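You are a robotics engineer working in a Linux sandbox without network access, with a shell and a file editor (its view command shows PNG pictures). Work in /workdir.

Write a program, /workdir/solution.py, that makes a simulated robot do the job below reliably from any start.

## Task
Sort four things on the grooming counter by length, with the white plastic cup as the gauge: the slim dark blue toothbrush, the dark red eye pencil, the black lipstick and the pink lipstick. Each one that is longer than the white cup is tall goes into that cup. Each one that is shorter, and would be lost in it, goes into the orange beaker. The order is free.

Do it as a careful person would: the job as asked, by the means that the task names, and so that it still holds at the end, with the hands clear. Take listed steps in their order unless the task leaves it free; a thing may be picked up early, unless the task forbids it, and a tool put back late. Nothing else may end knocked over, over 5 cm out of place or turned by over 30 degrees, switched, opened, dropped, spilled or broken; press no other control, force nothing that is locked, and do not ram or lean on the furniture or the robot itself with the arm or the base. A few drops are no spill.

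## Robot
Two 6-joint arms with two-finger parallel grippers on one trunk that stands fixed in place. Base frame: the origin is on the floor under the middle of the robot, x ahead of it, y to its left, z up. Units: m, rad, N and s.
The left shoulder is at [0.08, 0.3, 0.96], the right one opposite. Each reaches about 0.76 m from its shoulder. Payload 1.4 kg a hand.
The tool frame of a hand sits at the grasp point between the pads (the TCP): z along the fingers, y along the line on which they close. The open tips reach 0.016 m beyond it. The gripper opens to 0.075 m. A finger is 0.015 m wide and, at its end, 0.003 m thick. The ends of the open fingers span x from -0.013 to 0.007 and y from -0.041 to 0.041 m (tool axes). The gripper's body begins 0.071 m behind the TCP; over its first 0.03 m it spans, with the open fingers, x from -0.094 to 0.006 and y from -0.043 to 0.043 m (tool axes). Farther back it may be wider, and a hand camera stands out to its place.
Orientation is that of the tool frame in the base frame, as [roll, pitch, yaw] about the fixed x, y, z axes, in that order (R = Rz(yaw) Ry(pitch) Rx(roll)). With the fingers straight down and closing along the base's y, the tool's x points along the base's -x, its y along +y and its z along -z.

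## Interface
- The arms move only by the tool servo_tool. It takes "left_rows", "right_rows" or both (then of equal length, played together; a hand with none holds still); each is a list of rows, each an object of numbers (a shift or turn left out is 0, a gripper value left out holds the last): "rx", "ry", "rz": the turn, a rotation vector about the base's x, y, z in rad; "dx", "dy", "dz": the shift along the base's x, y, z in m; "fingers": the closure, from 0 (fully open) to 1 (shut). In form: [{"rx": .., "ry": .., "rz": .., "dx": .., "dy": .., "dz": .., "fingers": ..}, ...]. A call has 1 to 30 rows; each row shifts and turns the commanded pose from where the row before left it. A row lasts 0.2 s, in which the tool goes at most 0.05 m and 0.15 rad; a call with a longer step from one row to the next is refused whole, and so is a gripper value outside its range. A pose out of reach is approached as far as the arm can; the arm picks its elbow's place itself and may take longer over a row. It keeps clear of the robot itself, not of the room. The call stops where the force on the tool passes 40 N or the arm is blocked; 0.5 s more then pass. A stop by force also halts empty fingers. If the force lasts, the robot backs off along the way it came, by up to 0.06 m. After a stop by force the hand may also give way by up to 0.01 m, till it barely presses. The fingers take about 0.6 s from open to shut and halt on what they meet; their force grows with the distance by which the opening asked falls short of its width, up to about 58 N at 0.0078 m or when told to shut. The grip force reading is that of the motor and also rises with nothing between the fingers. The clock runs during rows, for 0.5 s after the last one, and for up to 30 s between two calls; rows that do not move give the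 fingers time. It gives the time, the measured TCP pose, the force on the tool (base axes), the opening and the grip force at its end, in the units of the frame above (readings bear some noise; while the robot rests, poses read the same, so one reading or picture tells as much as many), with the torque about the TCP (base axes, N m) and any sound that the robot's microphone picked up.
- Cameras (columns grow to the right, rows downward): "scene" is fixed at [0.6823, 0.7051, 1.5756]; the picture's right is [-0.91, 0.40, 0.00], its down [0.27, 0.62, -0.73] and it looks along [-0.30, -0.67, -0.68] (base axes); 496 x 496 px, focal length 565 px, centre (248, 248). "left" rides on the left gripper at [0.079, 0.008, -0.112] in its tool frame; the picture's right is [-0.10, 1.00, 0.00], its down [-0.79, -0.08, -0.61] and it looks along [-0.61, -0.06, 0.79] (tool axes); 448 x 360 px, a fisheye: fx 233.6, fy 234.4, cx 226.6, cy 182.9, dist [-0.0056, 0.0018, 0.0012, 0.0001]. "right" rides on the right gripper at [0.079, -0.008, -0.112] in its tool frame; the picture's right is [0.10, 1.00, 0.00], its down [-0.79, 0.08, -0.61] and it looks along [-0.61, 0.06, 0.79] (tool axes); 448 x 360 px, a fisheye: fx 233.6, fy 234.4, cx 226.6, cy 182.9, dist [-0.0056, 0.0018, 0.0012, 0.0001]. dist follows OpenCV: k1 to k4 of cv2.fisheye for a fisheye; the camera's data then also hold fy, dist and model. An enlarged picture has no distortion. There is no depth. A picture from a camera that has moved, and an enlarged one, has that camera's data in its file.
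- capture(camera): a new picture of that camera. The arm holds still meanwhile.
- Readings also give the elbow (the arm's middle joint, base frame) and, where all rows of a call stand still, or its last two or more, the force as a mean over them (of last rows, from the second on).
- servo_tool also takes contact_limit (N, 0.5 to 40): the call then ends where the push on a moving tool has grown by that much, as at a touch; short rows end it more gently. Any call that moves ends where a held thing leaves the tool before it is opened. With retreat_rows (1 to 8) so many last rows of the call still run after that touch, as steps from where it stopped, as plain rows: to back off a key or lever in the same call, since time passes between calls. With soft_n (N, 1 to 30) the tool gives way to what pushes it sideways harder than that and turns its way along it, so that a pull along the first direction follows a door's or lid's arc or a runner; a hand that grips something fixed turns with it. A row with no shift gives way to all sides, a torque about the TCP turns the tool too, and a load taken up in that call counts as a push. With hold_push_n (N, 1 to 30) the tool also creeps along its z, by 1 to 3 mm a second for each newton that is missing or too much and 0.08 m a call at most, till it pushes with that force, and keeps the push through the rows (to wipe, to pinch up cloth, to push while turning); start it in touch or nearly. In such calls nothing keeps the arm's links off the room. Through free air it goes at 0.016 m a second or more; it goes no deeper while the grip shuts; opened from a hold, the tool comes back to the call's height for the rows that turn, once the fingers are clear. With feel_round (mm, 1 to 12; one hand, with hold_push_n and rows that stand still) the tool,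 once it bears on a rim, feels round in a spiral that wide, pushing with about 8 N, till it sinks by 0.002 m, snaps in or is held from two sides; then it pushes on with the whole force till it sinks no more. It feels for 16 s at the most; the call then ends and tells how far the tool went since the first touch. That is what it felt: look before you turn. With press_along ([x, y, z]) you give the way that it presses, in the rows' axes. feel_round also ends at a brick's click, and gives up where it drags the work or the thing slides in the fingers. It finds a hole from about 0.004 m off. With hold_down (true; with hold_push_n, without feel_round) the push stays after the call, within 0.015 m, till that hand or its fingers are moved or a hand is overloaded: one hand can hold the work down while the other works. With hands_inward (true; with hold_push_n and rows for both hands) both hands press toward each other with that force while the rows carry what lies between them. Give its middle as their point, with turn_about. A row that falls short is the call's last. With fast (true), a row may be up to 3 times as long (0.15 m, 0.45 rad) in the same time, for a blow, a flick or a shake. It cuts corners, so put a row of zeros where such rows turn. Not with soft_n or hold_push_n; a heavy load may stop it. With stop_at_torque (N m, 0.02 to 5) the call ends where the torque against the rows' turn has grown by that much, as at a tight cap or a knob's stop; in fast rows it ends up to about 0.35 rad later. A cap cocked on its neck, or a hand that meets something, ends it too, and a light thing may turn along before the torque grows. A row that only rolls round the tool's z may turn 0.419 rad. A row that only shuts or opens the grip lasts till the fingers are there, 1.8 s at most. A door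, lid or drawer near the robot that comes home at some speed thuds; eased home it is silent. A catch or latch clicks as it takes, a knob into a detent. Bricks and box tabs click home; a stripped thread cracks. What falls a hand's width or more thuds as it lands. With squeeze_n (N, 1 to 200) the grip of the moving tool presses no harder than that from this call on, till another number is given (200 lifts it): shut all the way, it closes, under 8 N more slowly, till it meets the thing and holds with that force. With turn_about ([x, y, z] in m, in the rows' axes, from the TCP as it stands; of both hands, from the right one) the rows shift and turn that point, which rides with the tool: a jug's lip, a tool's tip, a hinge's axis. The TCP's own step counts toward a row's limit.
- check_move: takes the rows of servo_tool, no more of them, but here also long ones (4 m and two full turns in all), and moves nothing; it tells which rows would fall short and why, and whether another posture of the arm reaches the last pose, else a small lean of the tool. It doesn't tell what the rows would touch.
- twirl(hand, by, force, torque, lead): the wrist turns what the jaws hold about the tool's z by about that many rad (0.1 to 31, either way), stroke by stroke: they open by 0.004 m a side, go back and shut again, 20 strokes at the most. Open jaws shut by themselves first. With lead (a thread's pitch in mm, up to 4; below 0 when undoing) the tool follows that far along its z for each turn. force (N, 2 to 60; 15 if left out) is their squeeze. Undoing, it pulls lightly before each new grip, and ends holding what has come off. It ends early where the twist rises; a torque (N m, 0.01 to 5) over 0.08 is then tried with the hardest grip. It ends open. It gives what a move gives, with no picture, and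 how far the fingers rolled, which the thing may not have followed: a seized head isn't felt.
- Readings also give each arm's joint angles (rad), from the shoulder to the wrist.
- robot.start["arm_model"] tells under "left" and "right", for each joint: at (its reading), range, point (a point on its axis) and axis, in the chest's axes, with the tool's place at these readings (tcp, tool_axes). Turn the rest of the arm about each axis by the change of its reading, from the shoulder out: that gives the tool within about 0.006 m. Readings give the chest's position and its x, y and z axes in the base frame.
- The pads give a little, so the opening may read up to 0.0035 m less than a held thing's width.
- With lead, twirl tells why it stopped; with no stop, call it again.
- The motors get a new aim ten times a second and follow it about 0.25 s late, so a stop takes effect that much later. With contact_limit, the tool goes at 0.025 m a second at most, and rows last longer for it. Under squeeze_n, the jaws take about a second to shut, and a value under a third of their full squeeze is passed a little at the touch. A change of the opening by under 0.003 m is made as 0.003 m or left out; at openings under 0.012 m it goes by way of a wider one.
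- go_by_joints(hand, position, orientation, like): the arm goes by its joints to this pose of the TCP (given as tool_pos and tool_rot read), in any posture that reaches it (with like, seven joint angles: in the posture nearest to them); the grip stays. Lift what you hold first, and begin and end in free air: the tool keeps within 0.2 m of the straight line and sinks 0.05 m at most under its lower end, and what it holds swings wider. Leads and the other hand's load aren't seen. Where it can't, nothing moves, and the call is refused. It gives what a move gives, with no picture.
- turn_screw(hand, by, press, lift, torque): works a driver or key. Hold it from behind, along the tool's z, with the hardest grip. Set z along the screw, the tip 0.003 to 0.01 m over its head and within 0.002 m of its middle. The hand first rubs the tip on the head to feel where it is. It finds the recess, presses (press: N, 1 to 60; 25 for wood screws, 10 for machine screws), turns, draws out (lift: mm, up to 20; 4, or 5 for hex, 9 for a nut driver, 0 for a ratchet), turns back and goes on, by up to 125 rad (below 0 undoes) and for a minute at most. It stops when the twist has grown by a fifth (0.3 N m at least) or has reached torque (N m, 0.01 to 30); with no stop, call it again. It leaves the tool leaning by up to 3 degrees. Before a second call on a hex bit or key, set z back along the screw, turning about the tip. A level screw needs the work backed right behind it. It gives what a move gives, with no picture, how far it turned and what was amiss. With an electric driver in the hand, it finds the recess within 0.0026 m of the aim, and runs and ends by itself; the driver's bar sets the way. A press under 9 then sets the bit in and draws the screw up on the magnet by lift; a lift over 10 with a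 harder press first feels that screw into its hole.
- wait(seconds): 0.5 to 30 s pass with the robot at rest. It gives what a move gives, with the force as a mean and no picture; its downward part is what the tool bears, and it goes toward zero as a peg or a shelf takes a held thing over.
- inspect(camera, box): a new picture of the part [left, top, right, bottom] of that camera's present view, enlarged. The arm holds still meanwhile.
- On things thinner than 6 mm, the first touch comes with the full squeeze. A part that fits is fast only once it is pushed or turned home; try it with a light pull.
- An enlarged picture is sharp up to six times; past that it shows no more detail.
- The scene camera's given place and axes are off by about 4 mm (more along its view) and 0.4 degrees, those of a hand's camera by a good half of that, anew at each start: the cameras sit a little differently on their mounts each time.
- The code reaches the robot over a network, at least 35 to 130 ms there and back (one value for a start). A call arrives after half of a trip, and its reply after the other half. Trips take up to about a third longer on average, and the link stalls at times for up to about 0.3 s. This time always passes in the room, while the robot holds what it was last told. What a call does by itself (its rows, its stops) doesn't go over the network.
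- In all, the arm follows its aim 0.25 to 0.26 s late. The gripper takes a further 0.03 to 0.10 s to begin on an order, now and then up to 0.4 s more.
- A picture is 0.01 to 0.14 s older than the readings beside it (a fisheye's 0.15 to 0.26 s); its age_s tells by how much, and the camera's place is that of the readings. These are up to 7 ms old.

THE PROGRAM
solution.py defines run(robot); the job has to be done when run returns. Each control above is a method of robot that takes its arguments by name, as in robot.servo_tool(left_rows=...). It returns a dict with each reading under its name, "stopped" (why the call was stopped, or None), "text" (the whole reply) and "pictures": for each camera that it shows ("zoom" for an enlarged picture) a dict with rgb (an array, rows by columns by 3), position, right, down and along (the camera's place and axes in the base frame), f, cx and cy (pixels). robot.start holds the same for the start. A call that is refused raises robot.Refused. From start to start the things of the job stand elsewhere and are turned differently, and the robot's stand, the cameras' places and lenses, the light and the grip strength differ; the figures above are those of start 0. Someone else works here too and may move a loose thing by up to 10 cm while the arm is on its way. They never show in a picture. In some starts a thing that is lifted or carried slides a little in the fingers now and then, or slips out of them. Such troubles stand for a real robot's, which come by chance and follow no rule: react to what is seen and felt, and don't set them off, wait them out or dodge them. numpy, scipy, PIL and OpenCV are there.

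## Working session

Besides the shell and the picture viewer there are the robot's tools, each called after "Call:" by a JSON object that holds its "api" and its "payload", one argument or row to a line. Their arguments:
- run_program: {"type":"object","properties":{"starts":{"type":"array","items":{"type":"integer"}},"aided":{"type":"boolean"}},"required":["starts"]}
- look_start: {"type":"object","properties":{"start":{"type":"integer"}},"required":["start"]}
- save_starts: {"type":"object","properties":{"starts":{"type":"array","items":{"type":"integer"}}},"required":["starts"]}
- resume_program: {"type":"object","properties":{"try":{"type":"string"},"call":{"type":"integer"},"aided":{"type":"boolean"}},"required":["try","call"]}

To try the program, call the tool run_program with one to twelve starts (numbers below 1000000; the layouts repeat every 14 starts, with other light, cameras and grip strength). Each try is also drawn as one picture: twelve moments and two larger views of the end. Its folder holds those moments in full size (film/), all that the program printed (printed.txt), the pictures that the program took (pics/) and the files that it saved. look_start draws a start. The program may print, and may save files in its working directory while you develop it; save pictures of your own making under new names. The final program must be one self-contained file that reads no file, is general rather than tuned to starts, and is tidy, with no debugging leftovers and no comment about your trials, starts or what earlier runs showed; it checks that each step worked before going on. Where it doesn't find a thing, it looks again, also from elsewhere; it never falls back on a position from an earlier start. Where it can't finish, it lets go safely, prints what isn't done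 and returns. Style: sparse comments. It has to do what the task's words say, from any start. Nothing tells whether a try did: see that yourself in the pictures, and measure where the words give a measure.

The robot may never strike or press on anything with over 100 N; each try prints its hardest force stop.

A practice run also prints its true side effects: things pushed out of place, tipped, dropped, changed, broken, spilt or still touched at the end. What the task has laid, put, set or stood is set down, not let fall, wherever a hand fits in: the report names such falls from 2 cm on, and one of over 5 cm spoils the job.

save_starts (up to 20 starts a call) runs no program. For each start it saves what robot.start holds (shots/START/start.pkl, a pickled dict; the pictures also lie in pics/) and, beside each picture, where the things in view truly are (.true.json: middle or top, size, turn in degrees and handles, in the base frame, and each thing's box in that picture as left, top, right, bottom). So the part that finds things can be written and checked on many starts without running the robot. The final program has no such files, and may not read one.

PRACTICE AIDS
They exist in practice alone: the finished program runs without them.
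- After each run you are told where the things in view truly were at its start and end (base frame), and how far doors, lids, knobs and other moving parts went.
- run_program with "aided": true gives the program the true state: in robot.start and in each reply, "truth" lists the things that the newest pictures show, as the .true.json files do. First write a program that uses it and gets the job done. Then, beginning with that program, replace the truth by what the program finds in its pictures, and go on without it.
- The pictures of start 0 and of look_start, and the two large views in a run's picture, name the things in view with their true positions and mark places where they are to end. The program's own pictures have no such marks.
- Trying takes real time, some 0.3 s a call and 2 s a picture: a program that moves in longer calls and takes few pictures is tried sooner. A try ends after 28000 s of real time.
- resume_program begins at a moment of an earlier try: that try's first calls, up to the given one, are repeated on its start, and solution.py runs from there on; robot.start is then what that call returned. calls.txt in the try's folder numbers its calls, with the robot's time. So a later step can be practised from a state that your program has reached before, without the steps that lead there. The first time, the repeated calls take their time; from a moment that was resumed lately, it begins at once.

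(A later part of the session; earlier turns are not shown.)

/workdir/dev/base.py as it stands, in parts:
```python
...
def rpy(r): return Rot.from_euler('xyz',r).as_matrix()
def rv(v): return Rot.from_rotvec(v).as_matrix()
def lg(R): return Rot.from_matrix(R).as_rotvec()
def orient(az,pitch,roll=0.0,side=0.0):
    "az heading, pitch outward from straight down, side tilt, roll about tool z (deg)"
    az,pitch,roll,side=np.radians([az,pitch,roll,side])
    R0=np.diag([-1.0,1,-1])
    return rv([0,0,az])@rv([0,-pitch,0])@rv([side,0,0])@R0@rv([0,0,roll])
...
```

Call:
{"api": "run_program", "payload": {
  "starts": [0,3],
  "aided": true
}}

```text
start 0: the program ran to its end; ended at 49 s after 50 calls; force stops 0; side effects: none; picture: runs/002_start0/film.png
truly, at the start (base frame, m): eye pencil middle [0.503, -0.157, 0.854], turned -121.0 degrees; rinsing cup middle [0.642, 0.176, 0.898], turned 117.0 degrees; lipstick middle [0.61, -0.173, 0.882], turned 90.0 degrees; measuring beaker middle [0.631, -0.052, 0.89], turned -137.0 degrees; lipstick middle [0.54, 0.017, 0.882], turned 90.0 degrees; spare toothbrush middle [0.511, 0.35, 0.858], turned 120.0 degrees; lipstick cap middle [0.61, -0.173, 0.901], turned 90.0 degrees; lipstick cap middle [0.54, 0.017, 0.901], turned 90.0 degrees; gel brush middle [0.735, -0.311, 0.856], turned -92.0 degrees; brush soap bottle middle [0.78, 0.3, 0.906], turned -90.0 degrees; electric toothbrush power button middle [0.763, 0.41, 0.94], slid to -0.0 (shut 0.0, open 0.002); rechargeable battery middle [0.76, 0.157, 0.875], turned 90.0 degrees; brush soap bottle pump middle [0.774, 0.3, 0.99], slid to -0.0 (shut 0.0, open 0.014); electric toothbrush middle [0.78, 0.41, 0.95], turned -90.0 degrees; rechargeable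 battery middle [0.75, 0.107, 0.875], turned 90.0 degrees; toothbrush head middle [0.772, 0.41, 1.047], turned to -0.0 degrees (shut 0.0, open 360.0)
truly, at the end (base frame, m): eye pencil middle [0.503, -0.157, 0.854], turned -121.0 degrees; rinsing cup middle [0.642, 0.176, 0.898], turned 117.0 degrees; lipstick middle [0.61, -0.173, 0.882], turned 90.0 degrees; measuring beaker middle [0.681, -0.128, 0.89], turned -143.0 degrees; lipstick middle [0.54, 0.017, 0.882], turned 90.0 degrees; spare toothbrush middle [0.511, 0.35, 0.858], turned 120.0 degrees; lipstick cap middle [0.61, -0.173, 0.901], turned 90.0 degrees; lipstick cap middle [0.54, 0.017, 0.901], turned 90.0 degrees
truly, parts that move: electric toothbrush power button slides from 0 (shut) to 2 (open) mm: -0 at the start, -0 to -0 on the way, -0 at the end; brush soap bottle pump slides from 0 (shut) to 14 (open) mm: -0 at the start, -0 to -0 on the way, -0 at the end; toothbrush head turns from 0 (shut) to 360 (open) degrees: -0 at the start, -0 to -0 on the way, -0 at the end; nail drawer slides from 0 (shut) to 400 (open) mm: 0 at the start, 0 to 0 on the way, 0 at the end; dental drawer slides from 0 (shut) to 400 (open) mm: 0 at the start, 0 to 0 on the way, 0 at the end; bath thermometer power button slides from 0 (shut) to 2 (open) mm: -0 at the start, -0 to -0 on the way, -0 at the end
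[-0.086, 0.033, 0.0, 1.372, 1.531, 1.681, -0.468]
left_elbow: [0.0889, 0.3018, 1.2239]
right_tool_pos: [0.3861, -0.2985, 1.0118]
right_tool_rot: [3.137, 0.005, -3.138]
right_wrist_force: [-3.9, 0.3, -3.0]
right_torque: [0.01, -0.08, 0.03]
right_width: 0.0751
right_grip_force: 0.0
right_joint angles: [0.002, 0.394, 0.0, 1.223, 1.518, 1.566, -0.002]
right_elbow: [0.181, -0.3001, 1.204]
right hand out of reach, approached as far as the arm can: row 5 (row 5: joint 4 at its end (1 is at the shoulder); short by 0.008 m and 0.0 rad)
right joints allow a turn about the tool's z of: [2.094, -2.094]
chest position: [0.0002, -0.0001, 0.9601]
chest axes: [[1.0, 0.0, 0.0], [0.0, 1.0, 0.0], [0.0, 0.0, 1.0]]
right go [ 0.4  -0.15  1.08] err [  8.1   3.3 -34. ] [ 1.1166 -1.6589 -0.1532] None [-8.5, -5.0, -7.0] 28.2
right go [ 0.45 -0.1   1.05] err [  2.8  -0.8 -30.7] [ 0.4162 -0.4336  0.2582] None [-3.8, -3.1, -1.2] 29.6
right go [ 0.48 -0.05  1.02] err [  6.6 -14.2  -7.8] [ 5.6872 -9.9821 -2.5712] None [-8.6, -4.8, -6.0] 31.0
right go [ 0.55 -0.05  1.05] err [-10.1 -20.3 -23.3] [ 2.6524 -4.1134 -1.6247] None [8.0, 3.9, 6.1] 32.4
right go [ 0.55 -0.1   1.05] err [ -6.5 -20.3 -18.4] [ 5.889  -2.3418 -0.6468] None [-1.9, -1.7, -3.1] 34.9
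right go [ 0.55 -0.    1.05] err [   9.3 -107.2  -14.1] [-35.2454 -27.2541  98.9707] None [-3.1, -1.6, -2.0] 36.1
right go [ 0.5  -0.15  1.02] err [ 18.6 -26.7  -6. ] [ 9.4889 -6.6527 29.2518] None [7.5, 2.4, 3.4] 38.9
right go [ 0.55 -0.05  1.  ] err [ 14.9 -28.6   3.4] [-19.112  -21.0911  14.3924] None [-1.2, -0.9, 2.3] 42.3
right go [ 0.5  -0.05  0.98] err [ 17.5 -30.   -9. ] [-20.455  -22.7137   6.6128] None [5.5, 2.4, -0.2] 43.6
right go [ 0.45 -0.1   1.05] err [ 12.7 -27.8  -3.1] [-11.5501 -16.993   24.4558] None [-7.6, -3.7, -4.6] 45.8
right go [ 0.3  -0.35  1.1 ] err [ 26.4 -13.4 -12.1] [-10.5241  -9.9792  30.7684] None [2.7, 0.7, 1.1] 48.8
3.54 times; it has an f, cx and cy of its own
{'position': array([0.6823, 0.7051, 1.5756]), 'right': array([-0.9147,  0.4042,  0.    ]), 'down': array([ 0.2745,  0.6211, -0.7341]), 'along': array([-0.2967, -0.6715, -0.679 ]), 'f': 2002.8, 'cx': 736.9, 'cy': 170.1, 'age_s': 0.105, 'rgb': (496, 496, 3)}
3.26 times; it has an f, cx and cy of its own
{'position': array([0.2341, 0.3835, 1.1834]), 'right': array([0.4289, 0.8804, 0.2025]), 'down': array([ 0.5768, -0.4394,  0.6886]), 'along': array([ 0.6952, -0.1785, -0.6963]), 'f': 761.1, 'cx': 229.7, 'cy': 216.2, 'age_s': 0.237, 'rgb': (448, 448, 3)}

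start 3: the program ran to its end; ended at 49 s after 50 calls; force stops 0; side effects: none; picture: runs/002_start3/film.png
truly, at the start (base frame, m): eye pencil middle [0.527, -0.064, 0.854], turned 74.0 degrees; rinsing cup middle [0.673, 0.173, 0.898], turned -7.0 degrees; lipstick middle [0.647, -0.14, 0.882], turned 90.0 degrees; measuring beaker middle [0.697, -0.023, 0.89], turned 110.0 degrees; lipstick middle [0.577, 0.05, 0.882], turned 90.0 degrees; spare toothbrush middle [0.544, 0.32, 0.858], turned -141.0 degrees; lipstick cap middle [0.647, -0.14, 0.901], turned 90.0 degrees; lipstick cap middle [0.577, 0.05, 0.901], turned 90.0 degrees; gel brush middle [0.735, -0.311, 0.856], turned -92.0 degrees; brush soap bottle middle [0.78, 0.3, 0.906], turned -90.0 degrees; electric toothbrush power button middle [0.763, 0.41, 0.94], slid to -0.0 (shut 0.0, open 0.002); brush soap bottle pump middle [0.774, 0.3, 0.99], slid to -0.0 (shut 0.0, open 0.014); electric toothbrush middle [0.78, 0.41, 0.95], turned -90.0 degrees; bath thermometer middle [0.801, -0.329, 0.856], turned -88.0 degrees; rechargeable battery middle [0.797, 0.19, 0.875], turned 90.0 degrees; rechargeable battery middle [0.787, 0.14, 0.875], turned 90.0 degrees
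truly, at the end (base frame, m): eye pencil middle [0.527, -0.064, 0.854], turned 74.0 degrees; rinsing cup middle [0.673, 0.173, 0.898], turned -7.0 degrees; lipstick middle [0.647, -0.14, 0.882], turned 90.0 degrees; measuring beaker middle [0.697, -0.023, 0.89], turned 110.0 degrees; lipstick middle [0.577, 0.05, 0.882], turned 90.0 degrees; spare toothbrush middle [0.544, 0.32, 0.858], turned -141.0 degrees; lipstick cap middle [0.647, -0.14, 0.901], turned 90.0 degrees; lipstick cap middle [0.577, 0.05, 0.901], turned 90.0 degrees
truly, parts that move: electric toothbrush power button slides from 0 (shut) to 2 (open) mm: -0 at the start, -0 to -0 on the way, -0 at the end; brush soap bottle pump slides from 0 (shut) to 14 (open) mm: -0 at the start, -0 to -0 on the way, -0 at the end; toothbrush head turns from 0 (shut) to 360 (open) degrees: -0 at the start, -0 to -0 on the way, -0 at the end; nail drawer slides from 0 (shut) to 400 (open) mm: 0 at the start, 0 to 0 on the way, 0 at the end; dental drawer slides from 0 (shut) to 400 (open) mm: 0 at the start, 0 to 0 on the way, 0 at the end; bath thermometer power button slides from 0 (shut) to 2 (open) mm: -0 at the start, -0 to -0 on the way, -0 at the end
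nt angles: [-0.113, 0.023, 0.0, 1.365, 1.527, 1.658, -0.476]
left_elbow: [0.0862, 0.3028, 1.224]
right_tool_pos: [0.384, -0.3013, 1.01]
right_tool_rot: [-3.138, -0.016, -3.14]
right_wrist_force: [-2.4, -0.6, -3.2]
right_torque: [0.03, -0.02, 0.03]
right_width: 0.075
right_grip_force: 0.1
right_joint angles: [-0.002, 0.403, 0.0, 1.22, 1.532, 1.574, -0.003]
right_elbow: [0.1839, -0.3, 1.2032]
right hand out of reach, approached as far as the arm can: row 5 (row 5: joint 4 at its end (1 is at the shoulder); short by 0.006 m and 0.0 rad)
right joints allow a turn about the tool's z of: [2.094, -2.094]
chest position: [0.0001, -0.0002, 0.9602]
chest axes: [[1.0, 0.0, 0.0], [0.0, 1.0, 0.0], [0.0, 0.0, 1.0]]
right go [ 0.4  -0.15  1.08] err [  1.2  -1.8 -33.6] [ 0.2853 -0.4025 -0.3126] None [-2.3, -2.6, -2.3] 28.6
right go [ 0.45 -0.1   1.05] err [  1.5  -1.7 -27.8] [ 0.2116 -0.9088  0.0003] None [-3.8, -2.7, -0.4] 29.9
right go [ 0.48 -0.05  1.02] err [-12.  -26.5 -18.9] [ 2.1212 -4.2913 -2.6213] None [2.1, -0.1, 0.6] 31.1
right go [ 0.55 -0.05  1.05] err [-12.9 -20.1 -27. ] [ 2.1344 -3.5279 -1.6675] None [7.6, 4.5, 2.2] 32.5
right go [ 0.55 -0.1   1.05] err [-12.5 -21.8 -21.3] [ 5.4008 -0.9366 -0.8403] None [8.6, 3.6, 4.5] 35.2
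right go [ 0.55 -0.    1.05] err [ -13.6 -117.4  -15.4] [-32.5141 -22.3179 100.6637] None [-0.1, -0.3, 1.4] 36.4
right go [ 0.5  -0.15  1.02] err [ 17.7 -26.2  -8.7] [ 9.5523 -6.2767 29.3607] None [4.6, 2.0, 1.6] 39.2
right go [ 0.55 -0.05  1.  ] err [ 14.6 -30.6   3.5] [-19.3287 -20.8828  14.4337] None [-2.6, -1.6, 0.6] 42.5
right go [ 0.5  -0.05  0.98] err [ 18.2 -29.7  -7.4] [-20.1799 -22.8169   6.5619] None [4.9, 2.1, 1.3] 43.9
right go [ 0.45 -0.1   1.05] err [ 14.3 -26.6  -2.7] [-11.4703 -16.9235  24.5033] None [-6.3, -2.9, -5.3] 45.9
right go [ 0.3  -0.35  1.1 ] err [ 30.9  -3.4 -13.6] [-10.549  -10.3007  31.5289] None [1.4, 0.7, -1.5] 48.8
3.54 times; it has an f, cx and cy of its own
{'position': array([ 0.7085, -0.6459,  1.5359]), 'right': array([0.9484, 0.3172, 0.    ]), 'down': array([ 0.1833, -0.5482, -0.816 ]), 'along': array([-0.2588,  0.7739, -0.5781]), 'f': 2284.9, 'cx': 736.9, 'cy': 170.1, 'age_s': 0.102, 'rgb': (496, 496, 3)}
3.26 times; it has an f, cx and cy of its own
{'position': array([0.2308, 0.3878, 1.1849]), 'right': array([0.4143, 0.8893, 0.1937]), 'down': array([ 0.5671, -0.4187,  0.7092]), 'along': array([ 0.7118, -0.1839, -0.6778]), 'f': 761.1, 'cx': 229.7, 'cy': 216.2, 'age_s': 0.21, 'rgb': (448, 448, 3)}
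```

```bash
cd /workdir; ls runs/002_start0 runs/002_start0/* | head -70; head -80 runs/002_start0/printed.txt | cut -c1-220; head -8 runs/002_start0/calls.txt | cut -c1-200
```

```text
runs/002_start0/calls.txt
runs/002_start0/film.png
runs/002_start0/log.pkl
runs/002_start0/printed.txt
runs/002_start0/solution.py

runs/002_start0:
calls.txt
film
film.png
log.pkl
pics
printed.txt
solution.py

runs/002_start0/film:
00_0s.png
01_6s.png
02_11s.png
03_18s.png
04_22s.png
05_28s.png
06_28s.png
07_35s.png
08_42s.png
09_46s.png
10_49s.png
11_49s.png

runs/002_start0/pics:
000_left.json
000_left.png
000_right.json
000_right.png
000_scene.json
000_scene.png
004_left.json
004_left.png
007_left.json
007_left.png
009_left.json
009_left.png
011_left.json
011_left.png
014_left.json
014_left.png
016_left.json
016_left.png
018_left.json
018_left.png
021_left.json
021_left.png
023_left.json
023_left.png
025_left.json
025_left.png
026_scene.json
026_scene.png
031_right.json
031_right.png
033_right.json
033_right.png
035_right.json
035_right.png
037_right.json
037_right.png
040_right.json
040_right.png
042_right.json
042_right.png
clock: 1.0
left_tool_pos: [0.3977, 0.2982, 0.8858]
left_tool_rot: [3.135, 0.004, 3.127]
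left_wrist_force: [-0.6, -0.7, -0.9]
left_mean force: [-0.17, -0.14, 0.23]
left_torque: [0.01, 0.01, -0.02]
left_width: 0.0751
left_grip_force: 0.0
left_joint angles: [0.009, 0.466, 0.0, 1.625, 1.047, 1.578, -0.005]
left_elbow: [0.198, 0.299, 1.196]
right_tool_pos: [0.3986, -0.2975, 0.8845]
right_tool_rot: [3.134, 0.007, -3.133]
right_wrist_force: [-0.3, 0.3, 0.9]
right_mean force: [-0.12, 0.06, -0.13]
right_torque: [-0.02, 0.0, 0.0]
right_width: 0.0751
right_grip_force: 0.0
right_joint angles: [0.005, 0.468, 0.0, 1.628, 1.04, 1.564, -0.003]
right_elbow: [0.199, -0.2991, 1.1958]
left joints allow a turn about the tool's z of: [2.094, -2.094]
right joints allow a turn about the tool's z of: [2.094, -2.094]
chest position: [0.0002, -0.0001, 0.9601]
chest axes: [[1.0, 0.0, 0.0], [0.0, 1.0, 0.0], [0.0, 0.0, 1.0]]
['stopped', 'text', 'clock', 'left_tool_pos', 'left_tool_rot', 'left_wrist_force', 'left_mean force', 'left_torque', 'left_width', 'left_grip_force', 'left_joint angles', 'left_elbow', 'right_tool_pos', 'right_tool_rot',
left go [0.38 0.3  1.05] err [  2.7  -1.  -40.1] [ 0.2101  0.801  -0.6083] None [-0.2, -1.0, -1.6] 2.7
clock: 2.7
left_tool_pos: [0.3827, 0.299, 1.0099]
left_tool_rot: [3.138, -0.014, 3.131]
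left_wrist_force: [-0.2, -1.0, -1.6]
left_torque: [0.05, -0.05, 0.01]
left_width: 0.0751
left_grip_force: 0.0
left_joint angles: [0.005, 0.396, 0.0, 1.232, 1.527, 1.574, -0.003]
left_elbow: [0.1819, 0.2988, 1.204]
left hand out of reach, approached as far as the arm can: row 5 (row 5: joint 4 at its end (1 is at the shoulder); short by 0.009 m and 0.0 rad)
right_tool_pos: [0.3986, -0.2975, 0.8845]
right_tool_rot: [3.134, 0.007, -3.133]
right_wrist_force: [-0.1, 1.1, 0.0]
right_torque: [-0.01, -0.05, -0.02]
right_width: 0.0751
right_grip_force: 0.1
right_joint angles: [0.005, 0.468, 0.0, 1.628, 1.04, 1.564, -0.003]
right_elbow: [0.199, -0.2991, 1.1958]
left joints allow a turn about the tool's z of: [2.094, -2.094]
chest position: [0.0002, -0.0001, 0.9601]
chest axes: [[1.0, 0.0, 0.0], [0.0, 1.0, 0.0], [0.0, 0.0, 1.0]]
left go [0.4  0.15 1.08] err [  1.9   1.2 -36. ] [-0.2349 -0.4258  0.0936] None [-7.4, 3.8, -5.8] 4.5
left go [0.45 0.1  1.05] err [  0.7   2.  -30.3] [-0.1658 -0.5512 -0.5562] None [-4.2, 3.6, -2.0] 5.9
left go [0.48 0.05 1.02] err [ -7.2  23.3 -21.1] [-2.7406 -5.3898  2.3365] None [-9.3, 5.8, -6.0] 7.0
left go [0.55 0.05 1.05] err [-13.6  19.3 -29.5] [-1.9411 -3.0465  1.0973] None [-1.3, 0.3, -1.0] 8.5
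left go [0.55 0.1  1.05] err [-11.1  19.6 -22.9] [-4.9946 -1.0144  0.6911] None [-7.9, 2.8, -3.1] 11.1
left go [0.55 0.   1.05] err [-10.4 113.3 -21.4] [  33.0471  -22.2514 -100.98  ] None [-2.9, 1.0, 0.5] 12.3
left go [0.5  0.15 1.02] err [ 17.2  25.5 -13.1] [ -9.1037  -5.9278 -29.5837] None [7.8, -2.4, 3.7] 15.1
left go [0.55 0.05 1.  ] err [15.3 28.7 -0.6] [ 19.89   -20.8092 -14.4519] None [-3.3, 1.9, 1.3] 18.4
left go [0.5  0.05 0.98] err [ 18.2  27.6 -10.9] [ 20.7457 -22.3661  -6.4635] None [6.9, -3.4, -1.4] 19.8
left go [0.45 0.1  1.05] err [13.7 24.6 -6.7] [ 11.8865 -16.7276 -25.0349] None [-6.9, 3.9, -5.9] 21.8
left go [0.3  0.35 1.1 ] err [ 26.2  11.  -16.8] [ 10.2282  -8.8649 -31.0961] None [0.8, -1.6, -1.8] 24.8
right go [ 0.38 -0.3   1.05] err [  6.1   1.5 -38.2] [ 0.2637 -0.286   0.2065] None [-3.9, 0.3, -3.0] 26.4
clock: 26.4
left_tool_pos: [0.3262, 0.361, 1.0833]
left_tool_rot: [2.95, 0.134, 2.758]
left_wrist_force: [1.0, 0.0, -2.2]
left_torque: [0.02, -0.01, 0.06]
left_width: 0.0751
left_grip_force: 0.1
left_joint angles: [-0.086, 0.033, 0.0, 1.372, 1.531, 1.681, -0.468]
left_elbow: [0.0889, 0.3018, 1.2239]
right_tool_pos: [0.3861, -0.2985, 1.0118]
right_tool_rot: [3.137, 0.005, -3.138]
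right_wrist_force: [-3.9, 0.3, -3.0]
right_torque: [0.01, -0.08, 0.03]
right_width: 0.0751
right_grip_force: 0.0
right_joint angles: [0.002, 0.394, 0.0, 1.223, 1.518, 1.566, -0.002]
right_elbow: [0.181, -0.3001, 1.204]
right hand out of reach, approached as far as the arm can: row 5 (row 5: joint 4 at its end (1 is at the shoulder); short by 0.008 m and 0.0 rad)
right joints allow a turn about the tool's z of: [2.094, -2.094]
chest position: [0.0002, -0.0001, 0.9601]
chest axes: [[1.0, 0.0, 0.0], [0.0, 1.0, 0.0], [0.0, 0.0, 1.0]]
right go [ 0.4  -0.15  1.08] err [  8.1   3.3 -34. ] [ 1.1166 -1.6589 -0.1532] None [-8.5, -5.0, -7.0] 28.2
1 1.0 s servo_tool
2 2.7 s servo_tool
3 4.5 s servo_tool
4 4.6 s capture
5 5.9 s servo_tool
6 6.0 s capture
7 7.0 s servo_tool
8 7.2 s capture
```

View /workdir/runs/002_start0/film.png

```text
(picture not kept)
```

```bash
cd /workdir; python3 -c "
import pickle,cv2,numpy as np
L=pickle.load(open('runs/002_start0/log.pkl','rb'))
ims=[r['pictures'][t]['rgb'][:,:,::-1] for t,r in L if t in('left','right')]
print(len(ims))
sel=[ims[i] for i in (0,2,3,4,7,8,12,13,18)]
cv2.imwrite('dev/v.png',np.vstack([np.hstack(sel[k:k+3]) for k in (0,3,6)]))
r=[r for t,r in L if t=='left'][2]
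print(r.keys()); print(r['truth'] if not isinstance(r['truth'],list) else r['truth'][:4])
"
```

```text
20
dict_keys(['stopped', 'text', 'taken', 'truth', 'pictures'])
[{'name': 'eye pencil', 'centre': [0.503, -0.157, 0.854], 'size': [0.125, 0.008, 0.007], 'yaw': -121.0, 'tilt': 0, 'foot_top_z': [0.85, 0.857]}, {'name': 'rinsing cup', 'centre': [0.642, 0.176, 0.898], 'size': [0.088, 0.086, 0.096], 'yaw': 117.0, 'tilt': 0, 'foot_top_z': [0.85, 0.946]}, {'name': 'measuring beaker', 'centre': [0.631, -0.052, 0.89], 'size': [0.09, 0.088, 0.08], 'yaw': -137.0, 'tilt': 0, 'foot_top_z': [0.85, 0.93]}, {'name': 'lipstick', 'centre': [0.54, 0.017, 0.882], 'size': [0.02, 0.02, 0.064], 'yaw': 90.0, 'tilt': 0, 'foot_top_z': [0.85, 0.914]}]
```

View /workdir/dev/v.png

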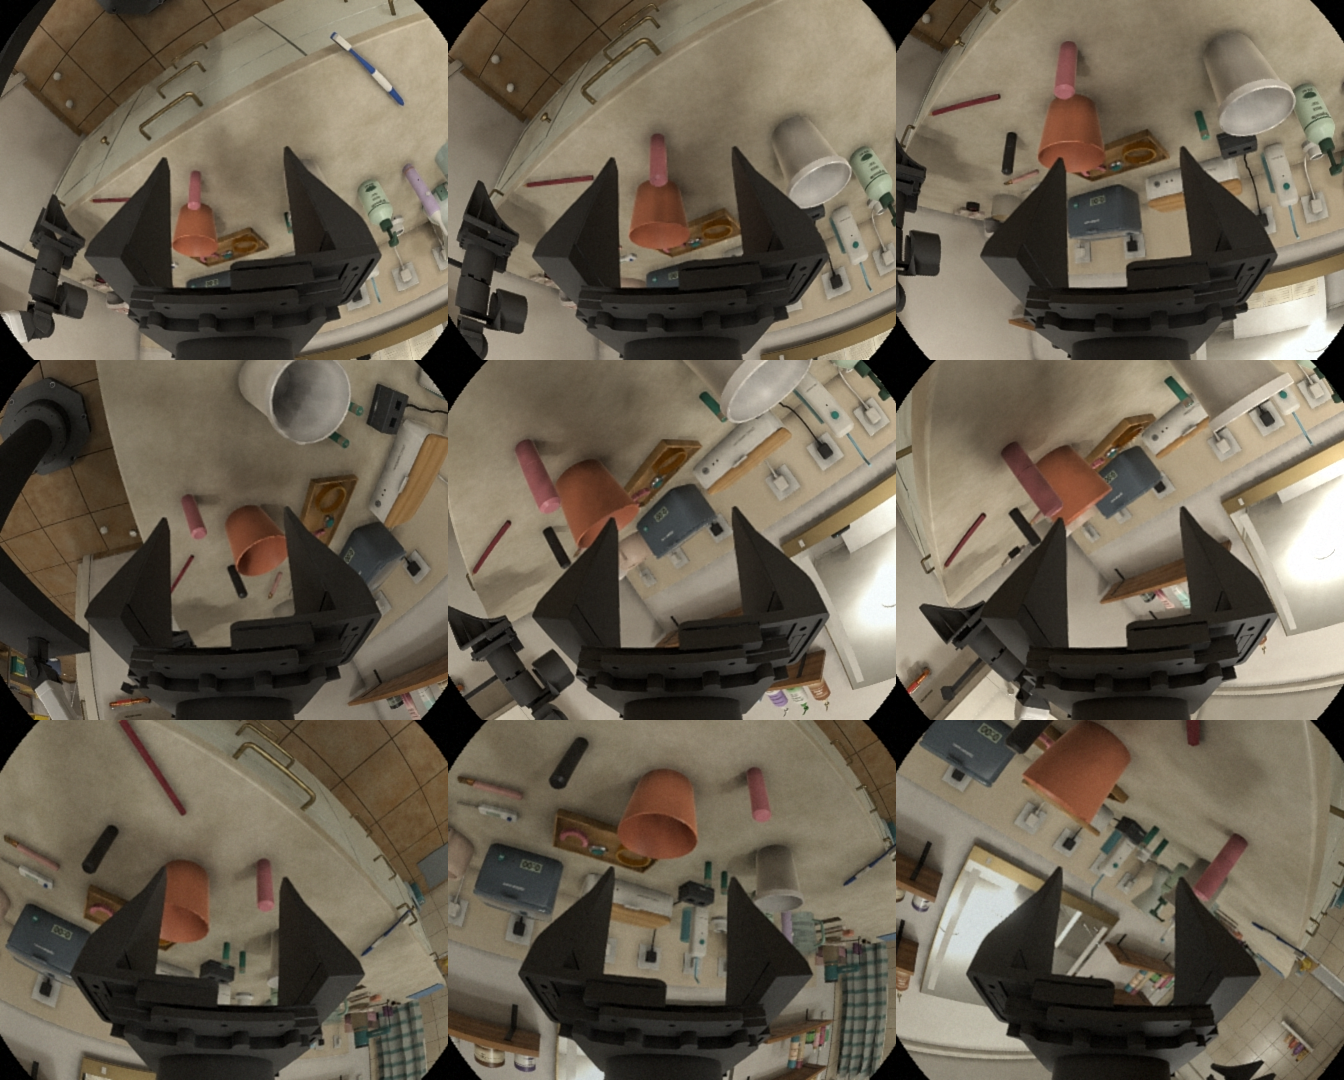

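```bash
cd /workdir; ls runs/002_start0/pics | grep -c true; python3 -c "
import pickle,cv2,numpy as np
L=pickle.load(open('runs/002_start0/log.pkl','rb'))
r=[r for t,r in L if t=='left'][2]
print(r['text'],r['taken'])
for t in r['truth']: print(t['name'],t.get('box'))
print(L[0][1].keys())
print([r for t,r in L if t=='left_move'][2].keys())
print([r for t,r in L if t=='left_move'][5]['text'])
z=[r for t,r in L if t.startswith('zoom')]
cv2.imwrite('dev/v.png',np.hstack([z[0]['pictures']['zoom']['rgb'],cv2.resize(z[1]['pictures']['zoom']['rgb'],(496,496))])[:,:,::-1])
"; python3 -c "
import json
for c in ('left','right'):
  for t in json.load(open(f'shots/0/pics/000_{c}.true.json'))['things']: print(c,t['name'],t.get('box'))"
```

```text
0
taken 
eye pencil None
rinsing cup None
measuring beaker None
lipstick None
spare toothbrush None
lipstick cap None
lipstick cap None
rechargeable battery None
rechargeable battery None
gel brush None
dental drawer None
brass bangle None
brush soap bottle pump None
jewellery tray None
brush soap bottle None
bath thermometer None
dict_keys(['stopped', 'text', 'clock', 'left_tool_pos', 'left_tool_rot', 'left_wrist_force', 'left_torque', 'left_width', 'left_grip_force', 'left_joint angles', 'left_elbow', 'right_tool_pos', 'right_tool_rot', 'right_wrist_force', 'right_torque', 'right_width', 'right_grip_force', 'right_joint angles', 'right_elbow', 'chest position', 'chest axes', 'truth', 'pictures', 'arm_model'])
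dict_keys(['stopped', 'text', 'clock', 'left_tool_pos', 'left_tool_rot', 'left_wrist_force', 'left_torque', 'left_width', 'left_grip_force', 'left_joint angles', 'left_elbow', 'left hand out of reach, approached as far as the arm can', 'right_tool_pos', 'right_tool_rot', 'right_wrist_force', 'right_torque', 'right_width', 'right_grip_force', 'right_joint angles', 'right_elbow', "left joints allow a turn about the tool's z of", 'chest position', 'chest axes', 'truth', 'pictures'])
clock: 12.3
left_tool_pos: [0.5396, 0.1133, 1.0286]
left_tool_rot: [2.841, 0.321, 1.801]
left_wrist_force: [-2.9, 1.0, 0.5]
left_torque: [0.02, -0.04, -0.06]
left_width: 0.0751
left_grip_force: 0.1
left_joint angles: [0.415, 0.901, 0.0, 0.34, 1.471, 1.508, -0.862]
left_elbow: [0.2669, 0.2078, 1.1239]
left hand out of reach, approached as far as the arm can: row 2 (row 2: joint 4 at its end (1 is at the shoulder); short by 0.004 m and 0.052 rad)
right_tool_pos: [0.3986, -0.2976, 0.8845]
right_tool_rot: [3.134, 0.007, -3.133]
right_wrist_force: [-0.2, 0.2, 0.1]
right_torque: [0.0, 0.03, -0.01]
right_width: 0.0751
right_grip_force: 0.1
right_joint angles: [0.003, 0.468, 0.0, 1.628, 1.04, 1.564, -0.003]
right_elbow: [0.199, -0.2991, 1.1958]
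left joints allow a turn about the tool's z of: [1.047, 0.0]
chest position: [0.0002, -0.0001, 0.9601]
chest axes: [[1.0, 0.0, 0.0], [0.0, 1.0, 0.0], [0.0, 0.0, 1.0]]
left eye pencil [-35, 232, 14, 263]
left rinsing cup [126, 330, 176, 368]
left lipstick [7, 273, 27, 296]
left measuring beaker [13, 269, 90, 347]
left lipstick [39, 258, 63, 285]
left spare toothbrush [233, 182, 297, 255]
left lipstick cap [-3, 282, 25, 317]
left lipstick cap [25, 271, 61, 315]
left gel brush [14, 295, 34, 309]
left brush soap bottle None
left electric toothbrush power button [318, 353, 325, 361]
left rechargeable battery None
left brush soap bottle pump None
left electric toothbrush [289, 320, 361, 418]
left rechargeable battery None
left toothbrush head [324, 407, 336, 416]
right eye pencil None
right rinsing cup [394, 266, 469, 349]
right lipstick None
right measuring beaker [318, 279, 402, 357]
right lipstick [401, 259, 424, 286]
right spare toothbrush [474, 251, 485, 270]
right lipstick cap [291, 334, 304, 345]
right lipstick cap [404, 270, 439, 313]
right gel brush None
right brush soap bottle [391, 296, 447, 361]
right electric toothbrush power button [446, 323, 451, 329]
right rechargeable battery [378, 311, 401, 339]
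right brush soap bottle pump [418, 334, 448, 364]
right electric toothbrush [418, 309, 471, 375]
right rechargeable battery None
right toothbrush head None
```

View /workdir/dev/v.png

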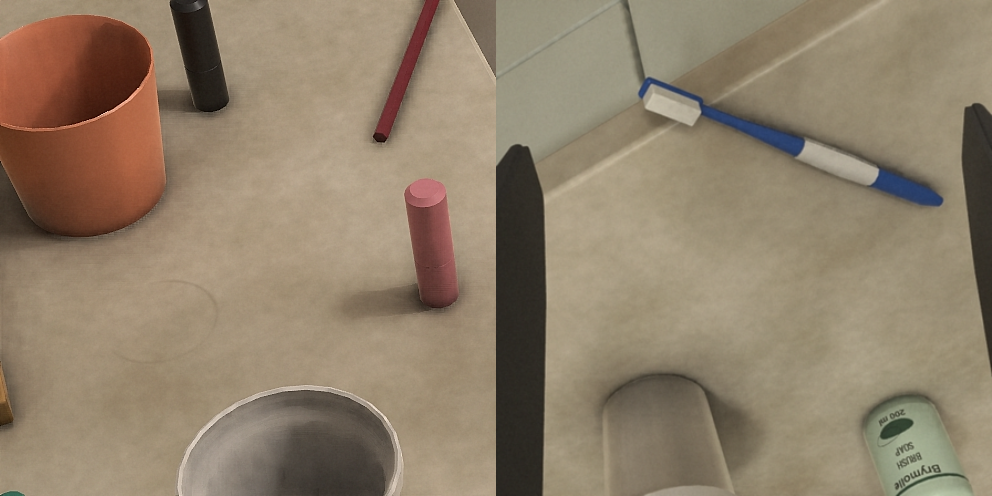

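```bash
cd /workdir; cat > dev/kin.py <<'E'
import numpy as np
from scipy.spatial.transform import Rotation as Rot
SIDE={'left':1.0,'right':-1.0}
RT=np.array([[0,0,1.0],[0,1,0],[-1,0,0]])
L1,L2,A2=0.264,np.hypot(0.245,0.06),np.arctan2(0.245,0.06)
LO=np.array([-2.58,-1.53,0.30,-1.536,0.035,-2.059]);HI=np.array([3.0,2.059,3.05,1.536,3.107,2.059])
def Rz(a): c,s=np.cos(a),np.sin(a); return np.array([[c,-s,0],[s,c,0],[0,0,1]])
def Ry(a): c,s=np.cos(a),np.sin(a); return np.array([[c,0,s],[0,1,0],[-s,0,c]])
def Rx(a): c,s=np.cos(a),np.sin(a); return np.array([[1,0,0],[0,c,-s],[0,s,c]])
def fk(h,q,full=False):
    s=SIDE[h];H=Rz(-s*q[0]);B=np.array([0.06,0.3*s,0.96])
    S=B+H@[0.02,0,0];E=S+H@Ry(q[1])@[0,0,L1];J=E+H@Ry(q[1]+q[2]-np.pi/2)@[0.245,0,0.06]
    R4=H@Ry(q[1]+q[2]-np.pi/2+q[3]);W=J+R4@[0.074,0,0]
    R5=R4@Rz(s*(q[4]-np.pi/2));R=R5@Rx(-s*q[5])@RT
    p=W+R@[0.044,0,0.1663]
    if full: return p,R,np.array([B,S,E,J,W,W]),np.array([[0,0,-s],H[:,1],H[:,1],H[:,1],s*R4[:,2],-s*R5[:,0]])
    return p,R
def ik(h,p,R):
    s=SIDE[h];W=p-R@[0.044,0,0.1663]-[0.06,0.3*s,0.96]
    hd=np.arctan2(W[1],W[0]);M=Rz(-hd)@R@RT.T
    th=np.arctan2(-M[2,0],M[0,0]);a5=np.arcsin(np.clip(M[1,0],-1,1));a6=np.arctan2(-M[1,2],M[1,1])
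    r=np.hypot(W[0],W[1])-0.02-0.074*np.cos(th);z=W[2]+0.074*np.sin(th)
    D=np.hypot(r,z);c=(D*D-L1*L1-L2*L2)/(2*L1*L2)
    if c>1: return None
    b=np.arccos(max(c,-1));q2=np.arctan2(r,z)-np.arctan2(L2*np.sin(b),L1+L2*np.cos(b));q3=b-A2+np.pi/2
    return np.array([-s*hd,q2,q3,th-(q2+q3-np.pi/2),np.pi/2+s*a5,-s*a6])
def ok(q,m=0.03): return q is not None and np.all(q>LO+m) and np.all(q<HI-m)
E
cat > dev/t.py <<'E'
import sys;sys.path.insert(0,'dev')
from kin import *;from base import *
L=pickle.load(open('runs/002_start0/log.pkl','rb'))
for t,r in L[:12]+L[-12:]:
    if t.endswith('_move'):
        h=t[:-5];q=np.array(r[h+'_joint angles'])[[0,1,3,4,5,6]];p,R=fk(h,q)
        print(h,(p-r[h+'_tool_pos'])*1000,np.degrees(lg(R@rpy(r[h+'_tool_rot']).T)),ik(h,p,R)-q)
for z in (0.86,0.90,0.95,1.0,1.05,1.1,1.15,1.2):
    print(z,end=': ')
    for ph in (0,10,20,30,40,50,60,70,80,90):
        rs=[r for r in np.arange(0.1,0.8,0.005) if ok(ik('left',np.array([0.06+r,0.3,z]),orient(0,ph)))]
        print(f'{ph}:{min(rs):.2f}-{max(rs):.3f}' if rs else f'{ph}:-',end=' ')
    print()
E
python3 dev/t.py
```

```text
left [-0.2772 -0.0776 -0.4137] [ 0.0852  0.0469 -0.0348] [-0. -0.  0. -0.  0. -0.]
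left [ 0.1693 -0.2716  0.5188] [-0.0718 -0.1389  0.0087] [-0. -0.  0.  0.  0. -0.]
left [0.5657 0.0573 0.1358] [-0.0402 -0.0899  0.0231] [ 0. -0.  0. -0.  0.  0.]
left [-0.0355  0.0558 -0.3573] [ 0.0731  0.0534 -0.0176] [ 0.  0. -0.  0.  0.  0.]
left [-0.0124  0.0319 -0.2798] [-0.0045  0.117  -0.0845] [ 0. -0.  0. -0.  0.  0.]
left [ 0.1049  0.372  -0.5938] [0.0366 0.1332 0.0407] [ 0.  0. -0.  0.  0.  0.]
right [-0.249  -0.4115 -0.2147] [0.0049 0.0826 0.0028] [ 0.  0. -0.  0.  0.  0.]
right [-0.0513  0.1337 -0.6776] [-0.048   0.0243  0.0589] [-0. -0. -0.  0.  0. -0.]
right [ 0.5447 -0.4116  0.3536] [ 0.0543 -0.0472 -0.1539] [ 0. -0.  0.  0.  0.  0.]
right [-0.1671  0.1692 -0.2658] [-0.0552  0.1135  0.0352] [-0. -0. -0.  0.  0. -0.]
0.86: 0:0.10-0.470 10:0.10-0.510 20:0.10-0.555 30:0.10-0.600 40:0.12-0.640 50:0.21-0.680 60:0.28-0.715 70:0.33-0.745 80:0.41-0.760 90:0.53-0.770 
0.9: 0:0.10-0.450 10:0.10-0.500 20:0.10-0.540 30:0.10-0.585 40:0.10-0.630 50:0.14-0.675 60:0.19-0.710 70:0.30-0.740 80:0.34-0.760 90:0.48-0.775 
0.95: 0:0.10-0.410 10:0.10-0.470 20:0.10-0.520 30:0.10-0.565 40:0.10-0.615 50:0.11-0.655 60:0.16-0.700 70:0.21-0.730 80:0.31-0.755 90:0.35-0.770 
1.0: 0:0.11-0.340 10:0.10-0.430 20:0.10-0.490 30:0.10-0.540 40:0.10-0.590 50:0.10-0.635 60:0.13-0.680 70:0.18-0.715 80:0.22-0.745 90:0.31-0.765 
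1.05: 0:- 10:0.17-0.345 20:0.12-0.445 30:0.10-0.505 40:0.10-0.555 50:0.10-0.610 60:0.13-0.655 70:0.15-0.700 80:0.19-0.730 90:0.23-0.755 
1.1: 0:- 10:- 20:0.21-0.345 30:0.14-0.455 40:0.10-0.515 50:0.10-0.570 60:0.13-0.625 70:0.15-0.670 80:0.16-0.710 90:0.19-0.740 
1.15: 0:- 10:- 20:- 30:0.24-0.350 40:0.15-0.460 50:0.10-0.525 60:0.13-0.585 70:0.15-0.640 80:0.16-0.685 90:0.17-0.715 
1.2: 0:- 10:- 20:- 30:- 40:0.26-0.350 50:0.15-0.460 60:0.13-0.530 70:0.15-0.595 80:0.16-0.645 90:0.17-0.690 
```

```bash
cd /workdir; cat > dev/arm0.py <<'E'
class Arm:
    def __init__(s,robot,h):
        s.r=robot;s.h=h;s.last=robot.start
        s.p=np.array([0.4,0.3*SIDE[h],0.89]);s.R=np.diag([-1.0,1,-1])
        s.p=np.array(robot.start[h+'_tool_pos']);s.R=rpy(robot.start[h+'_tool_rot'])
    def meas(s): return np.array(s.last[s.h+'_tool_pos']),rpy(s.last[s.h+'_tool_rot'])
    def go(s,p,R,step=0.03,f=None,line=False,hold=0,**kw):
        p=np.array(p,float)
        q0,q1=ik(s.h,s.p,s.R),ik(s.h,p,R)
        if not ok(q1,0.0): print('UNREACHABLE',p,q1); return s.last
        d=p-s.p;w=lg(R@s.R.T)
        n=max(1,int(np.ceil(max(np.linalg.norm(d)/step,np.linalg.norm(w)/0.1,np.abs(q1-q0).max()/0.1))))
        P=[(s.p+d*i/n,rv(w*i/n)@s.R) if line else fk(s.h,q0+(q1-q0)*i/n) for i in range(n+1)]
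        rows=[dict(zip(['dx','dy','dz','rx','ry','rz'],map(float,np.r_[b[0]-a[0],lg(b[1]@a[1].T)]))) for a,b in zip(P,P[1:])]+[{} for _ in range(hold)]
        if f is not None:
            for r in rows: r['fingers']=f
        for k in range(0,len(rows),30):
            s.last=s.r.servo_tool(**{s.h+'_rows':rows[k:k+30]},**kw)
        s.p=p;s.R=R
        mp,mR=s.meas()
        print(s.h,'go',p,'err',np.round((mp-p)*1000,1),np.round(np.degrees(lg(mR@R.T)),2),s.last['stopped'],s.last[s.h+'_wrist_force'],s.last[s.h+'_width'],s.last[s.h+'_grip_force'],s.last['clock'],[k for k in s.last if 'reach' in k])
        return s.last
def px(c,P):
    d=np.array(P)-c['position'];return np.array([c['cx']+c['f']*d@c['right']/(d@c['along']),c['cy']+c['f']*d@c['down']/(d@c['along'])])
def zoom(robot,P,half):
    c=robot.start['pictures']['scene'];u=px(c,P);r=half*c['f']/np.linalg.norm(np.array(P)-c['position'])
    u=np.clip(u,r,496-r)
    return robot.inspect(camera='scene',box=[float(x) for x in (u[0]-r,u[1]-r,u[0]+r,u[1]+r)])
E
sed '/^class Arm/,$d' dev/base.py > dev/base0.py; cat dev/base0.py dev/kin.py dev/arm0.py > solution.py; cat >> solution.py <<'E'
def run(robot):
    log=[]
    def rec(tag,r):
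        log.append((tag,r)); return r
    rec('start',robot.start)
    A={h:Arm(robot,h) for h in SIDE}
    A['right'].go([0.25,-0.45,1.05],orient(-30,30))
    a=A['left'];c=robot.start['pictures']['scene']
    a.go([0.36,0.3,1.0],orient(0,20))
    ctr=np.array([0.42,0.15,1.08]);v=ctr-c['position'];v/=np.linalg.norm(v)
    z=np.cross(v,[0,0,1]);z/=np.linalg.norm(z)
    for name,y in (('side',v),('top',np.cross(z,v)),('top2',-np.cross(z,v))):
        R=np.c_[np.cross(y,z),y,z]
        p=ctr+0.09*z
        for f in (0,1):
            rec('mv',a.go(p,R,f=f,hold=4))
            rec('geo',zoom(robot,ctr,0.13))
            rec('geo',zoom(robot,p-0.03*z,0.06))
    R=orient(0,20)
    a.go([0.5,0.4,0.95],R,f=0)
    for f in (0,0.25,0.5,0.6,0.7,0.8,0.9,1):
        a.go(a.p,R,f=f,hold=3); rec('fing',robot.capture(camera='left'))
    for d in ([0,0,.002],)*4+([0,0,-.002],)*5+([.002,0,0],)*4+([-.002,0,0],)*5+([0,.002,0],)*4+([0,-.002,0],)*5:
        a.go(a.p+d,R,line=True)
    R=orient(20,15)
    a.go([0.52,0.45,0.9],R)
    a.go([0.52,0.45,0.885],R)
    for i in range(14):
        rec('touch',a.go(a.p+[0,0,-0.002],R,line=True,hold=2))
    rec('geo',zoom(robot,a.p,0.06))
    a.go([0.52,0.45,0.9],R)
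    a.go([0.52,0.45,0.84],R,line=True,step=0.003,contact_limit=4); print(a.last['text'])
    a.go(a.p,R,line=True,hold=2)
    a.go(a.p+[0,0,0.02],R,line=True,hold=2)
    pickle.dump(log,open('log.pkl','wb'))
E
```

```text
(no output)
```

Call:
{"api": "run_program", "payload": {
  "starts": [3]
}}

```text
start 3: the program ran to its end; ended at 85 s after 83 calls; force stops 0; side effects: none; picture: runs/003_start3/film.png
truly, at the start (base frame, m): eye pencil middle [0.527, -0.064, 0.854], turned 74.0 degrees; rinsing cup middle [0.673, 0.173, 0.898], turned -7.0 degrees; lipstick middle [0.647, -0.14, 0.882], turned 90.0 degrees; measuring beaker middle [0.697, -0.023, 0.89], turned 110.0 degrees; lipstick middle [0.577, 0.05, 0.882], turned 90.0 degrees; spare toothbrush middle [0.544, 0.32, 0.858], turned -141.0 degrees; lipstick cap middle [0.647, -0.14, 0.901], turned 90.0 degrees; lipstick cap middle [0.577, 0.05, 0.901], turned 90.0 degrees; gel brush middle [0.735, -0.311, 0.856], turned -92.0 degrees; brush soap bottle middle [0.78, 0.3, 0.906], turned -90.0 degrees; electric toothbrush power button middle [0.763, 0.41, 0.94], slid to -0.0 (shut 0.0, open 0.002); brush soap bottle pump middle [0.774, 0.3, 0.99], slid to -0.0 (shut 0.0, open 0.014); electric toothbrush middle [0.78, 0.41, 0.95], turned -90.0 degrees; bath thermometer middle [0.801, -0.329, 0.856], turned -88.0 degrees; rechargeable battery middle [0.797, 0.19, 0.875], turned 90.0 degrees; rechargeable battery middle [0.787, 0.14, 0.875], turned 90.0 degrees
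truly, at the end (base frame, m): eye pencil middle [0.527, -0.064, 0.854], turned 74.0 degrees; rinsing cup middle [0.673, 0.173, 0.898], turned -7.0 degrees; lipstick middle [0.647, -0.14, 0.882], turned 90.0 degrees; measuring beaker middle [0.697, -0.023, 0.89], turned 110.0 degrees; lipstick middle [0.577, 0.05, 0.882], turned 90.0 degrees; spare toothbrush middle [0.544, 0.32, 0.858], turned -141.0 degrees; electric toothbrush middle [0.78, 0.41, 0.95], turned -90.0 degrees; toothbrush head middle [0.772, 0.41, 1.047], turned to -0.0 degrees (shut 0.0, open 360.0); water jug middle [0.78, 0.537, 0.913], turned -170.0 degrees; make-up drawer middle [0.681, 0.567, 0.707], slid to 0.0 (shut 0.0, open 0.4); brush soap bottle middle [0.78, 0.3, 0.906], turned -90.0 degrees; brush soap bottle pump middle [0.774, 0.3, 0.99], slid to -0.0 (shut 0.0, open 0.014); rechargeable battery middle [0.797, 0.19, 0.875], turned 90.0 degrees; hair weft middle [0.837, 0.678, 0.851], its own corners [[0.96, 0.709, 0.851], [0.719, 0.716, 0.851], [0.714, 0.655, 0.851], [0.955, 0.648, 0.851]], 100% lying open; lipstick cap middle [0.577, 0.05, 0.901], turned 90.0 degrees; rechargeable battery middle [0.787, 0.14, 0.875], turned 90.0 degrees
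truly, parts that move: electric toothbrush power button slides from 0 (shut) to 2 (open) mm: -0 at the start, -0 to -0 on the way, -0 at the end; brush soap bottle pump slides from 0 (shut) to 14 (open) mm: -0 at the start, -0 to -0 on the way, -0 at the end; toothbrush head turns from 0 (shut) to 360 (open) degrees: -0 at the start, -0 to -0 on the way, -0 at the end; make-up drawer slides from 0 (shut) to 400 (open) mm: 0 at the start, 0 to 0 on the way, 0 at the end
 0.0 41.1 69.3 []
left go [0.52  0.45  0.873] err [ 2.3 -0.8  8.3] [ 0.01 -0.62 -0.88] None [-0.3, 0.4, 1.1] 0.0 41.9 70.5 []
left go [0.52  0.45  0.871] err [ 1.3 -1.1  6.6] [-0.05 -0.46 -0.88] None [0.4, -0.1, 1.0] 0.0 42.0 71.8 []
left go [0.52  0.45  0.869] err [ 1.4 -0.9  7.6] [-0.03 -0.51 -0.88] None [0.0, -0.2, 1.0] 0.0 41.4 73.0 []
left go [0.52  0.45  0.867] err [ 1.2 -1.3  5.7] [-0.05 -0.46 -0.77] None [0.4, -0.6, 1.5] 0.0 41.5 74.2 []
left go [0.52  0.45  0.865] err [ 1.6 -0.9  7.4] [-0.03 -0.51 -0.77] None [0.4, 0.0, 1.5] 0.0 41.6 75.5 []
left go [0.52  0.45  0.863] err [ 0.9 -1.1  6. ] [-0.09 -0.35 -0.77] None [1.6, -0.1, 1.5] 0.0 42.0 76.7 []
left go [0.52  0.45  0.861] err [ 1.3 -1.3  7.2] [-0.05 -0.46 -0.77] None [0.3, -0.8, 1.5] 0.0 42.0 77.9 []
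left go [0.52  0.45  0.859] err [ 1.4 -1.   9. ] [-0.03 -0.51 -0.77] None [0.6, -0.7, 2.1] 0.0 41.8 79.2 []
left go [0.52  0.45  0.857] err [ 1.4 -1.1 10.9] [-0.03 -0.51 -0.77] None [3.9, 1.3, 5.2] 0.0 41.6 80.4 []
left go [0.52 0.45 0.9 ] err [-0.6 -1.8 -1.6] [-0.32  0.3  -0.77] None [-5.0, -2.0, -2.6] 0.0 41.8 81.6 []
left go [0.52 0.45 0.84] err [ 0.6 -1.9 58. ] [-0.22  0.03 -0.77] stopped in row 3 (left hand): the force on the tool changed by as much as was asked; the commanded pose now lies on the row's line, as far along as the tool got [-0.7, -0.7, -1.2] 0.0 41.3 82.8 []
clock: 82.8
left_tool_pos: [0.5206, 0.4481, 0.898]
left_tool_rot: [-3.138, 0.26, -2.805]
left_wrist_force: [-0.7, -0.7, -1.2]
left_torque: [0.0, -0.01, 0.01]
left_width: 0.0
left_grip_force: 41.3
left_joint angles: [-0.312, 0.817, 0.0, 0.991, 1.075, 1.573, 0.023]
left_elbow: [0.2619, 0.365, 1.141]
right_tool_pos: [0.2505, -0.451, 1.0507]
right_tool_rot: [-3.135, 0.527, 2.616]
right_wrist_force: [0.0, 0.0, 0.6]
right_torque: [0.01, 0.0, 0.01]
right_width: 0.075
right_grip_force: 0.0
right_joint angles: [-0.698, -0.386, 0.0, 1.89, 1.115, 1.491, -0.148]
right_elbow: [-0.0008, -0.2491, 1.2052]
left joints allow a turn about the tool's z of: [2.094, -2.094]
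chest position: [0.0001, -0.0002, 0.9602]
chest axes: [[1.0, 0.0, 0.0], [0.0, 1.0, 0.0], [0.0, 0.0, 1.0]]
stopped in row 3 (left hand): the force on the tool changed by as much as was asked; the commanded pose now lies on the row's line, as far along as the tool got
left go [0.52 0.45 0.84] err [ 0.3 -1.3 58.4] [-0.33 -0.01 -0.57] None [-0.7, -1.3, -0.6] 0.0 41.6 84.0 []
left go [0.52 0.45 0.86] err [-0.3 -1.5 58.4] [-0.33 -0.01 -0.51] None [-4.7, -1.4, -3.3] 0.0 41.5 85.2 []
```

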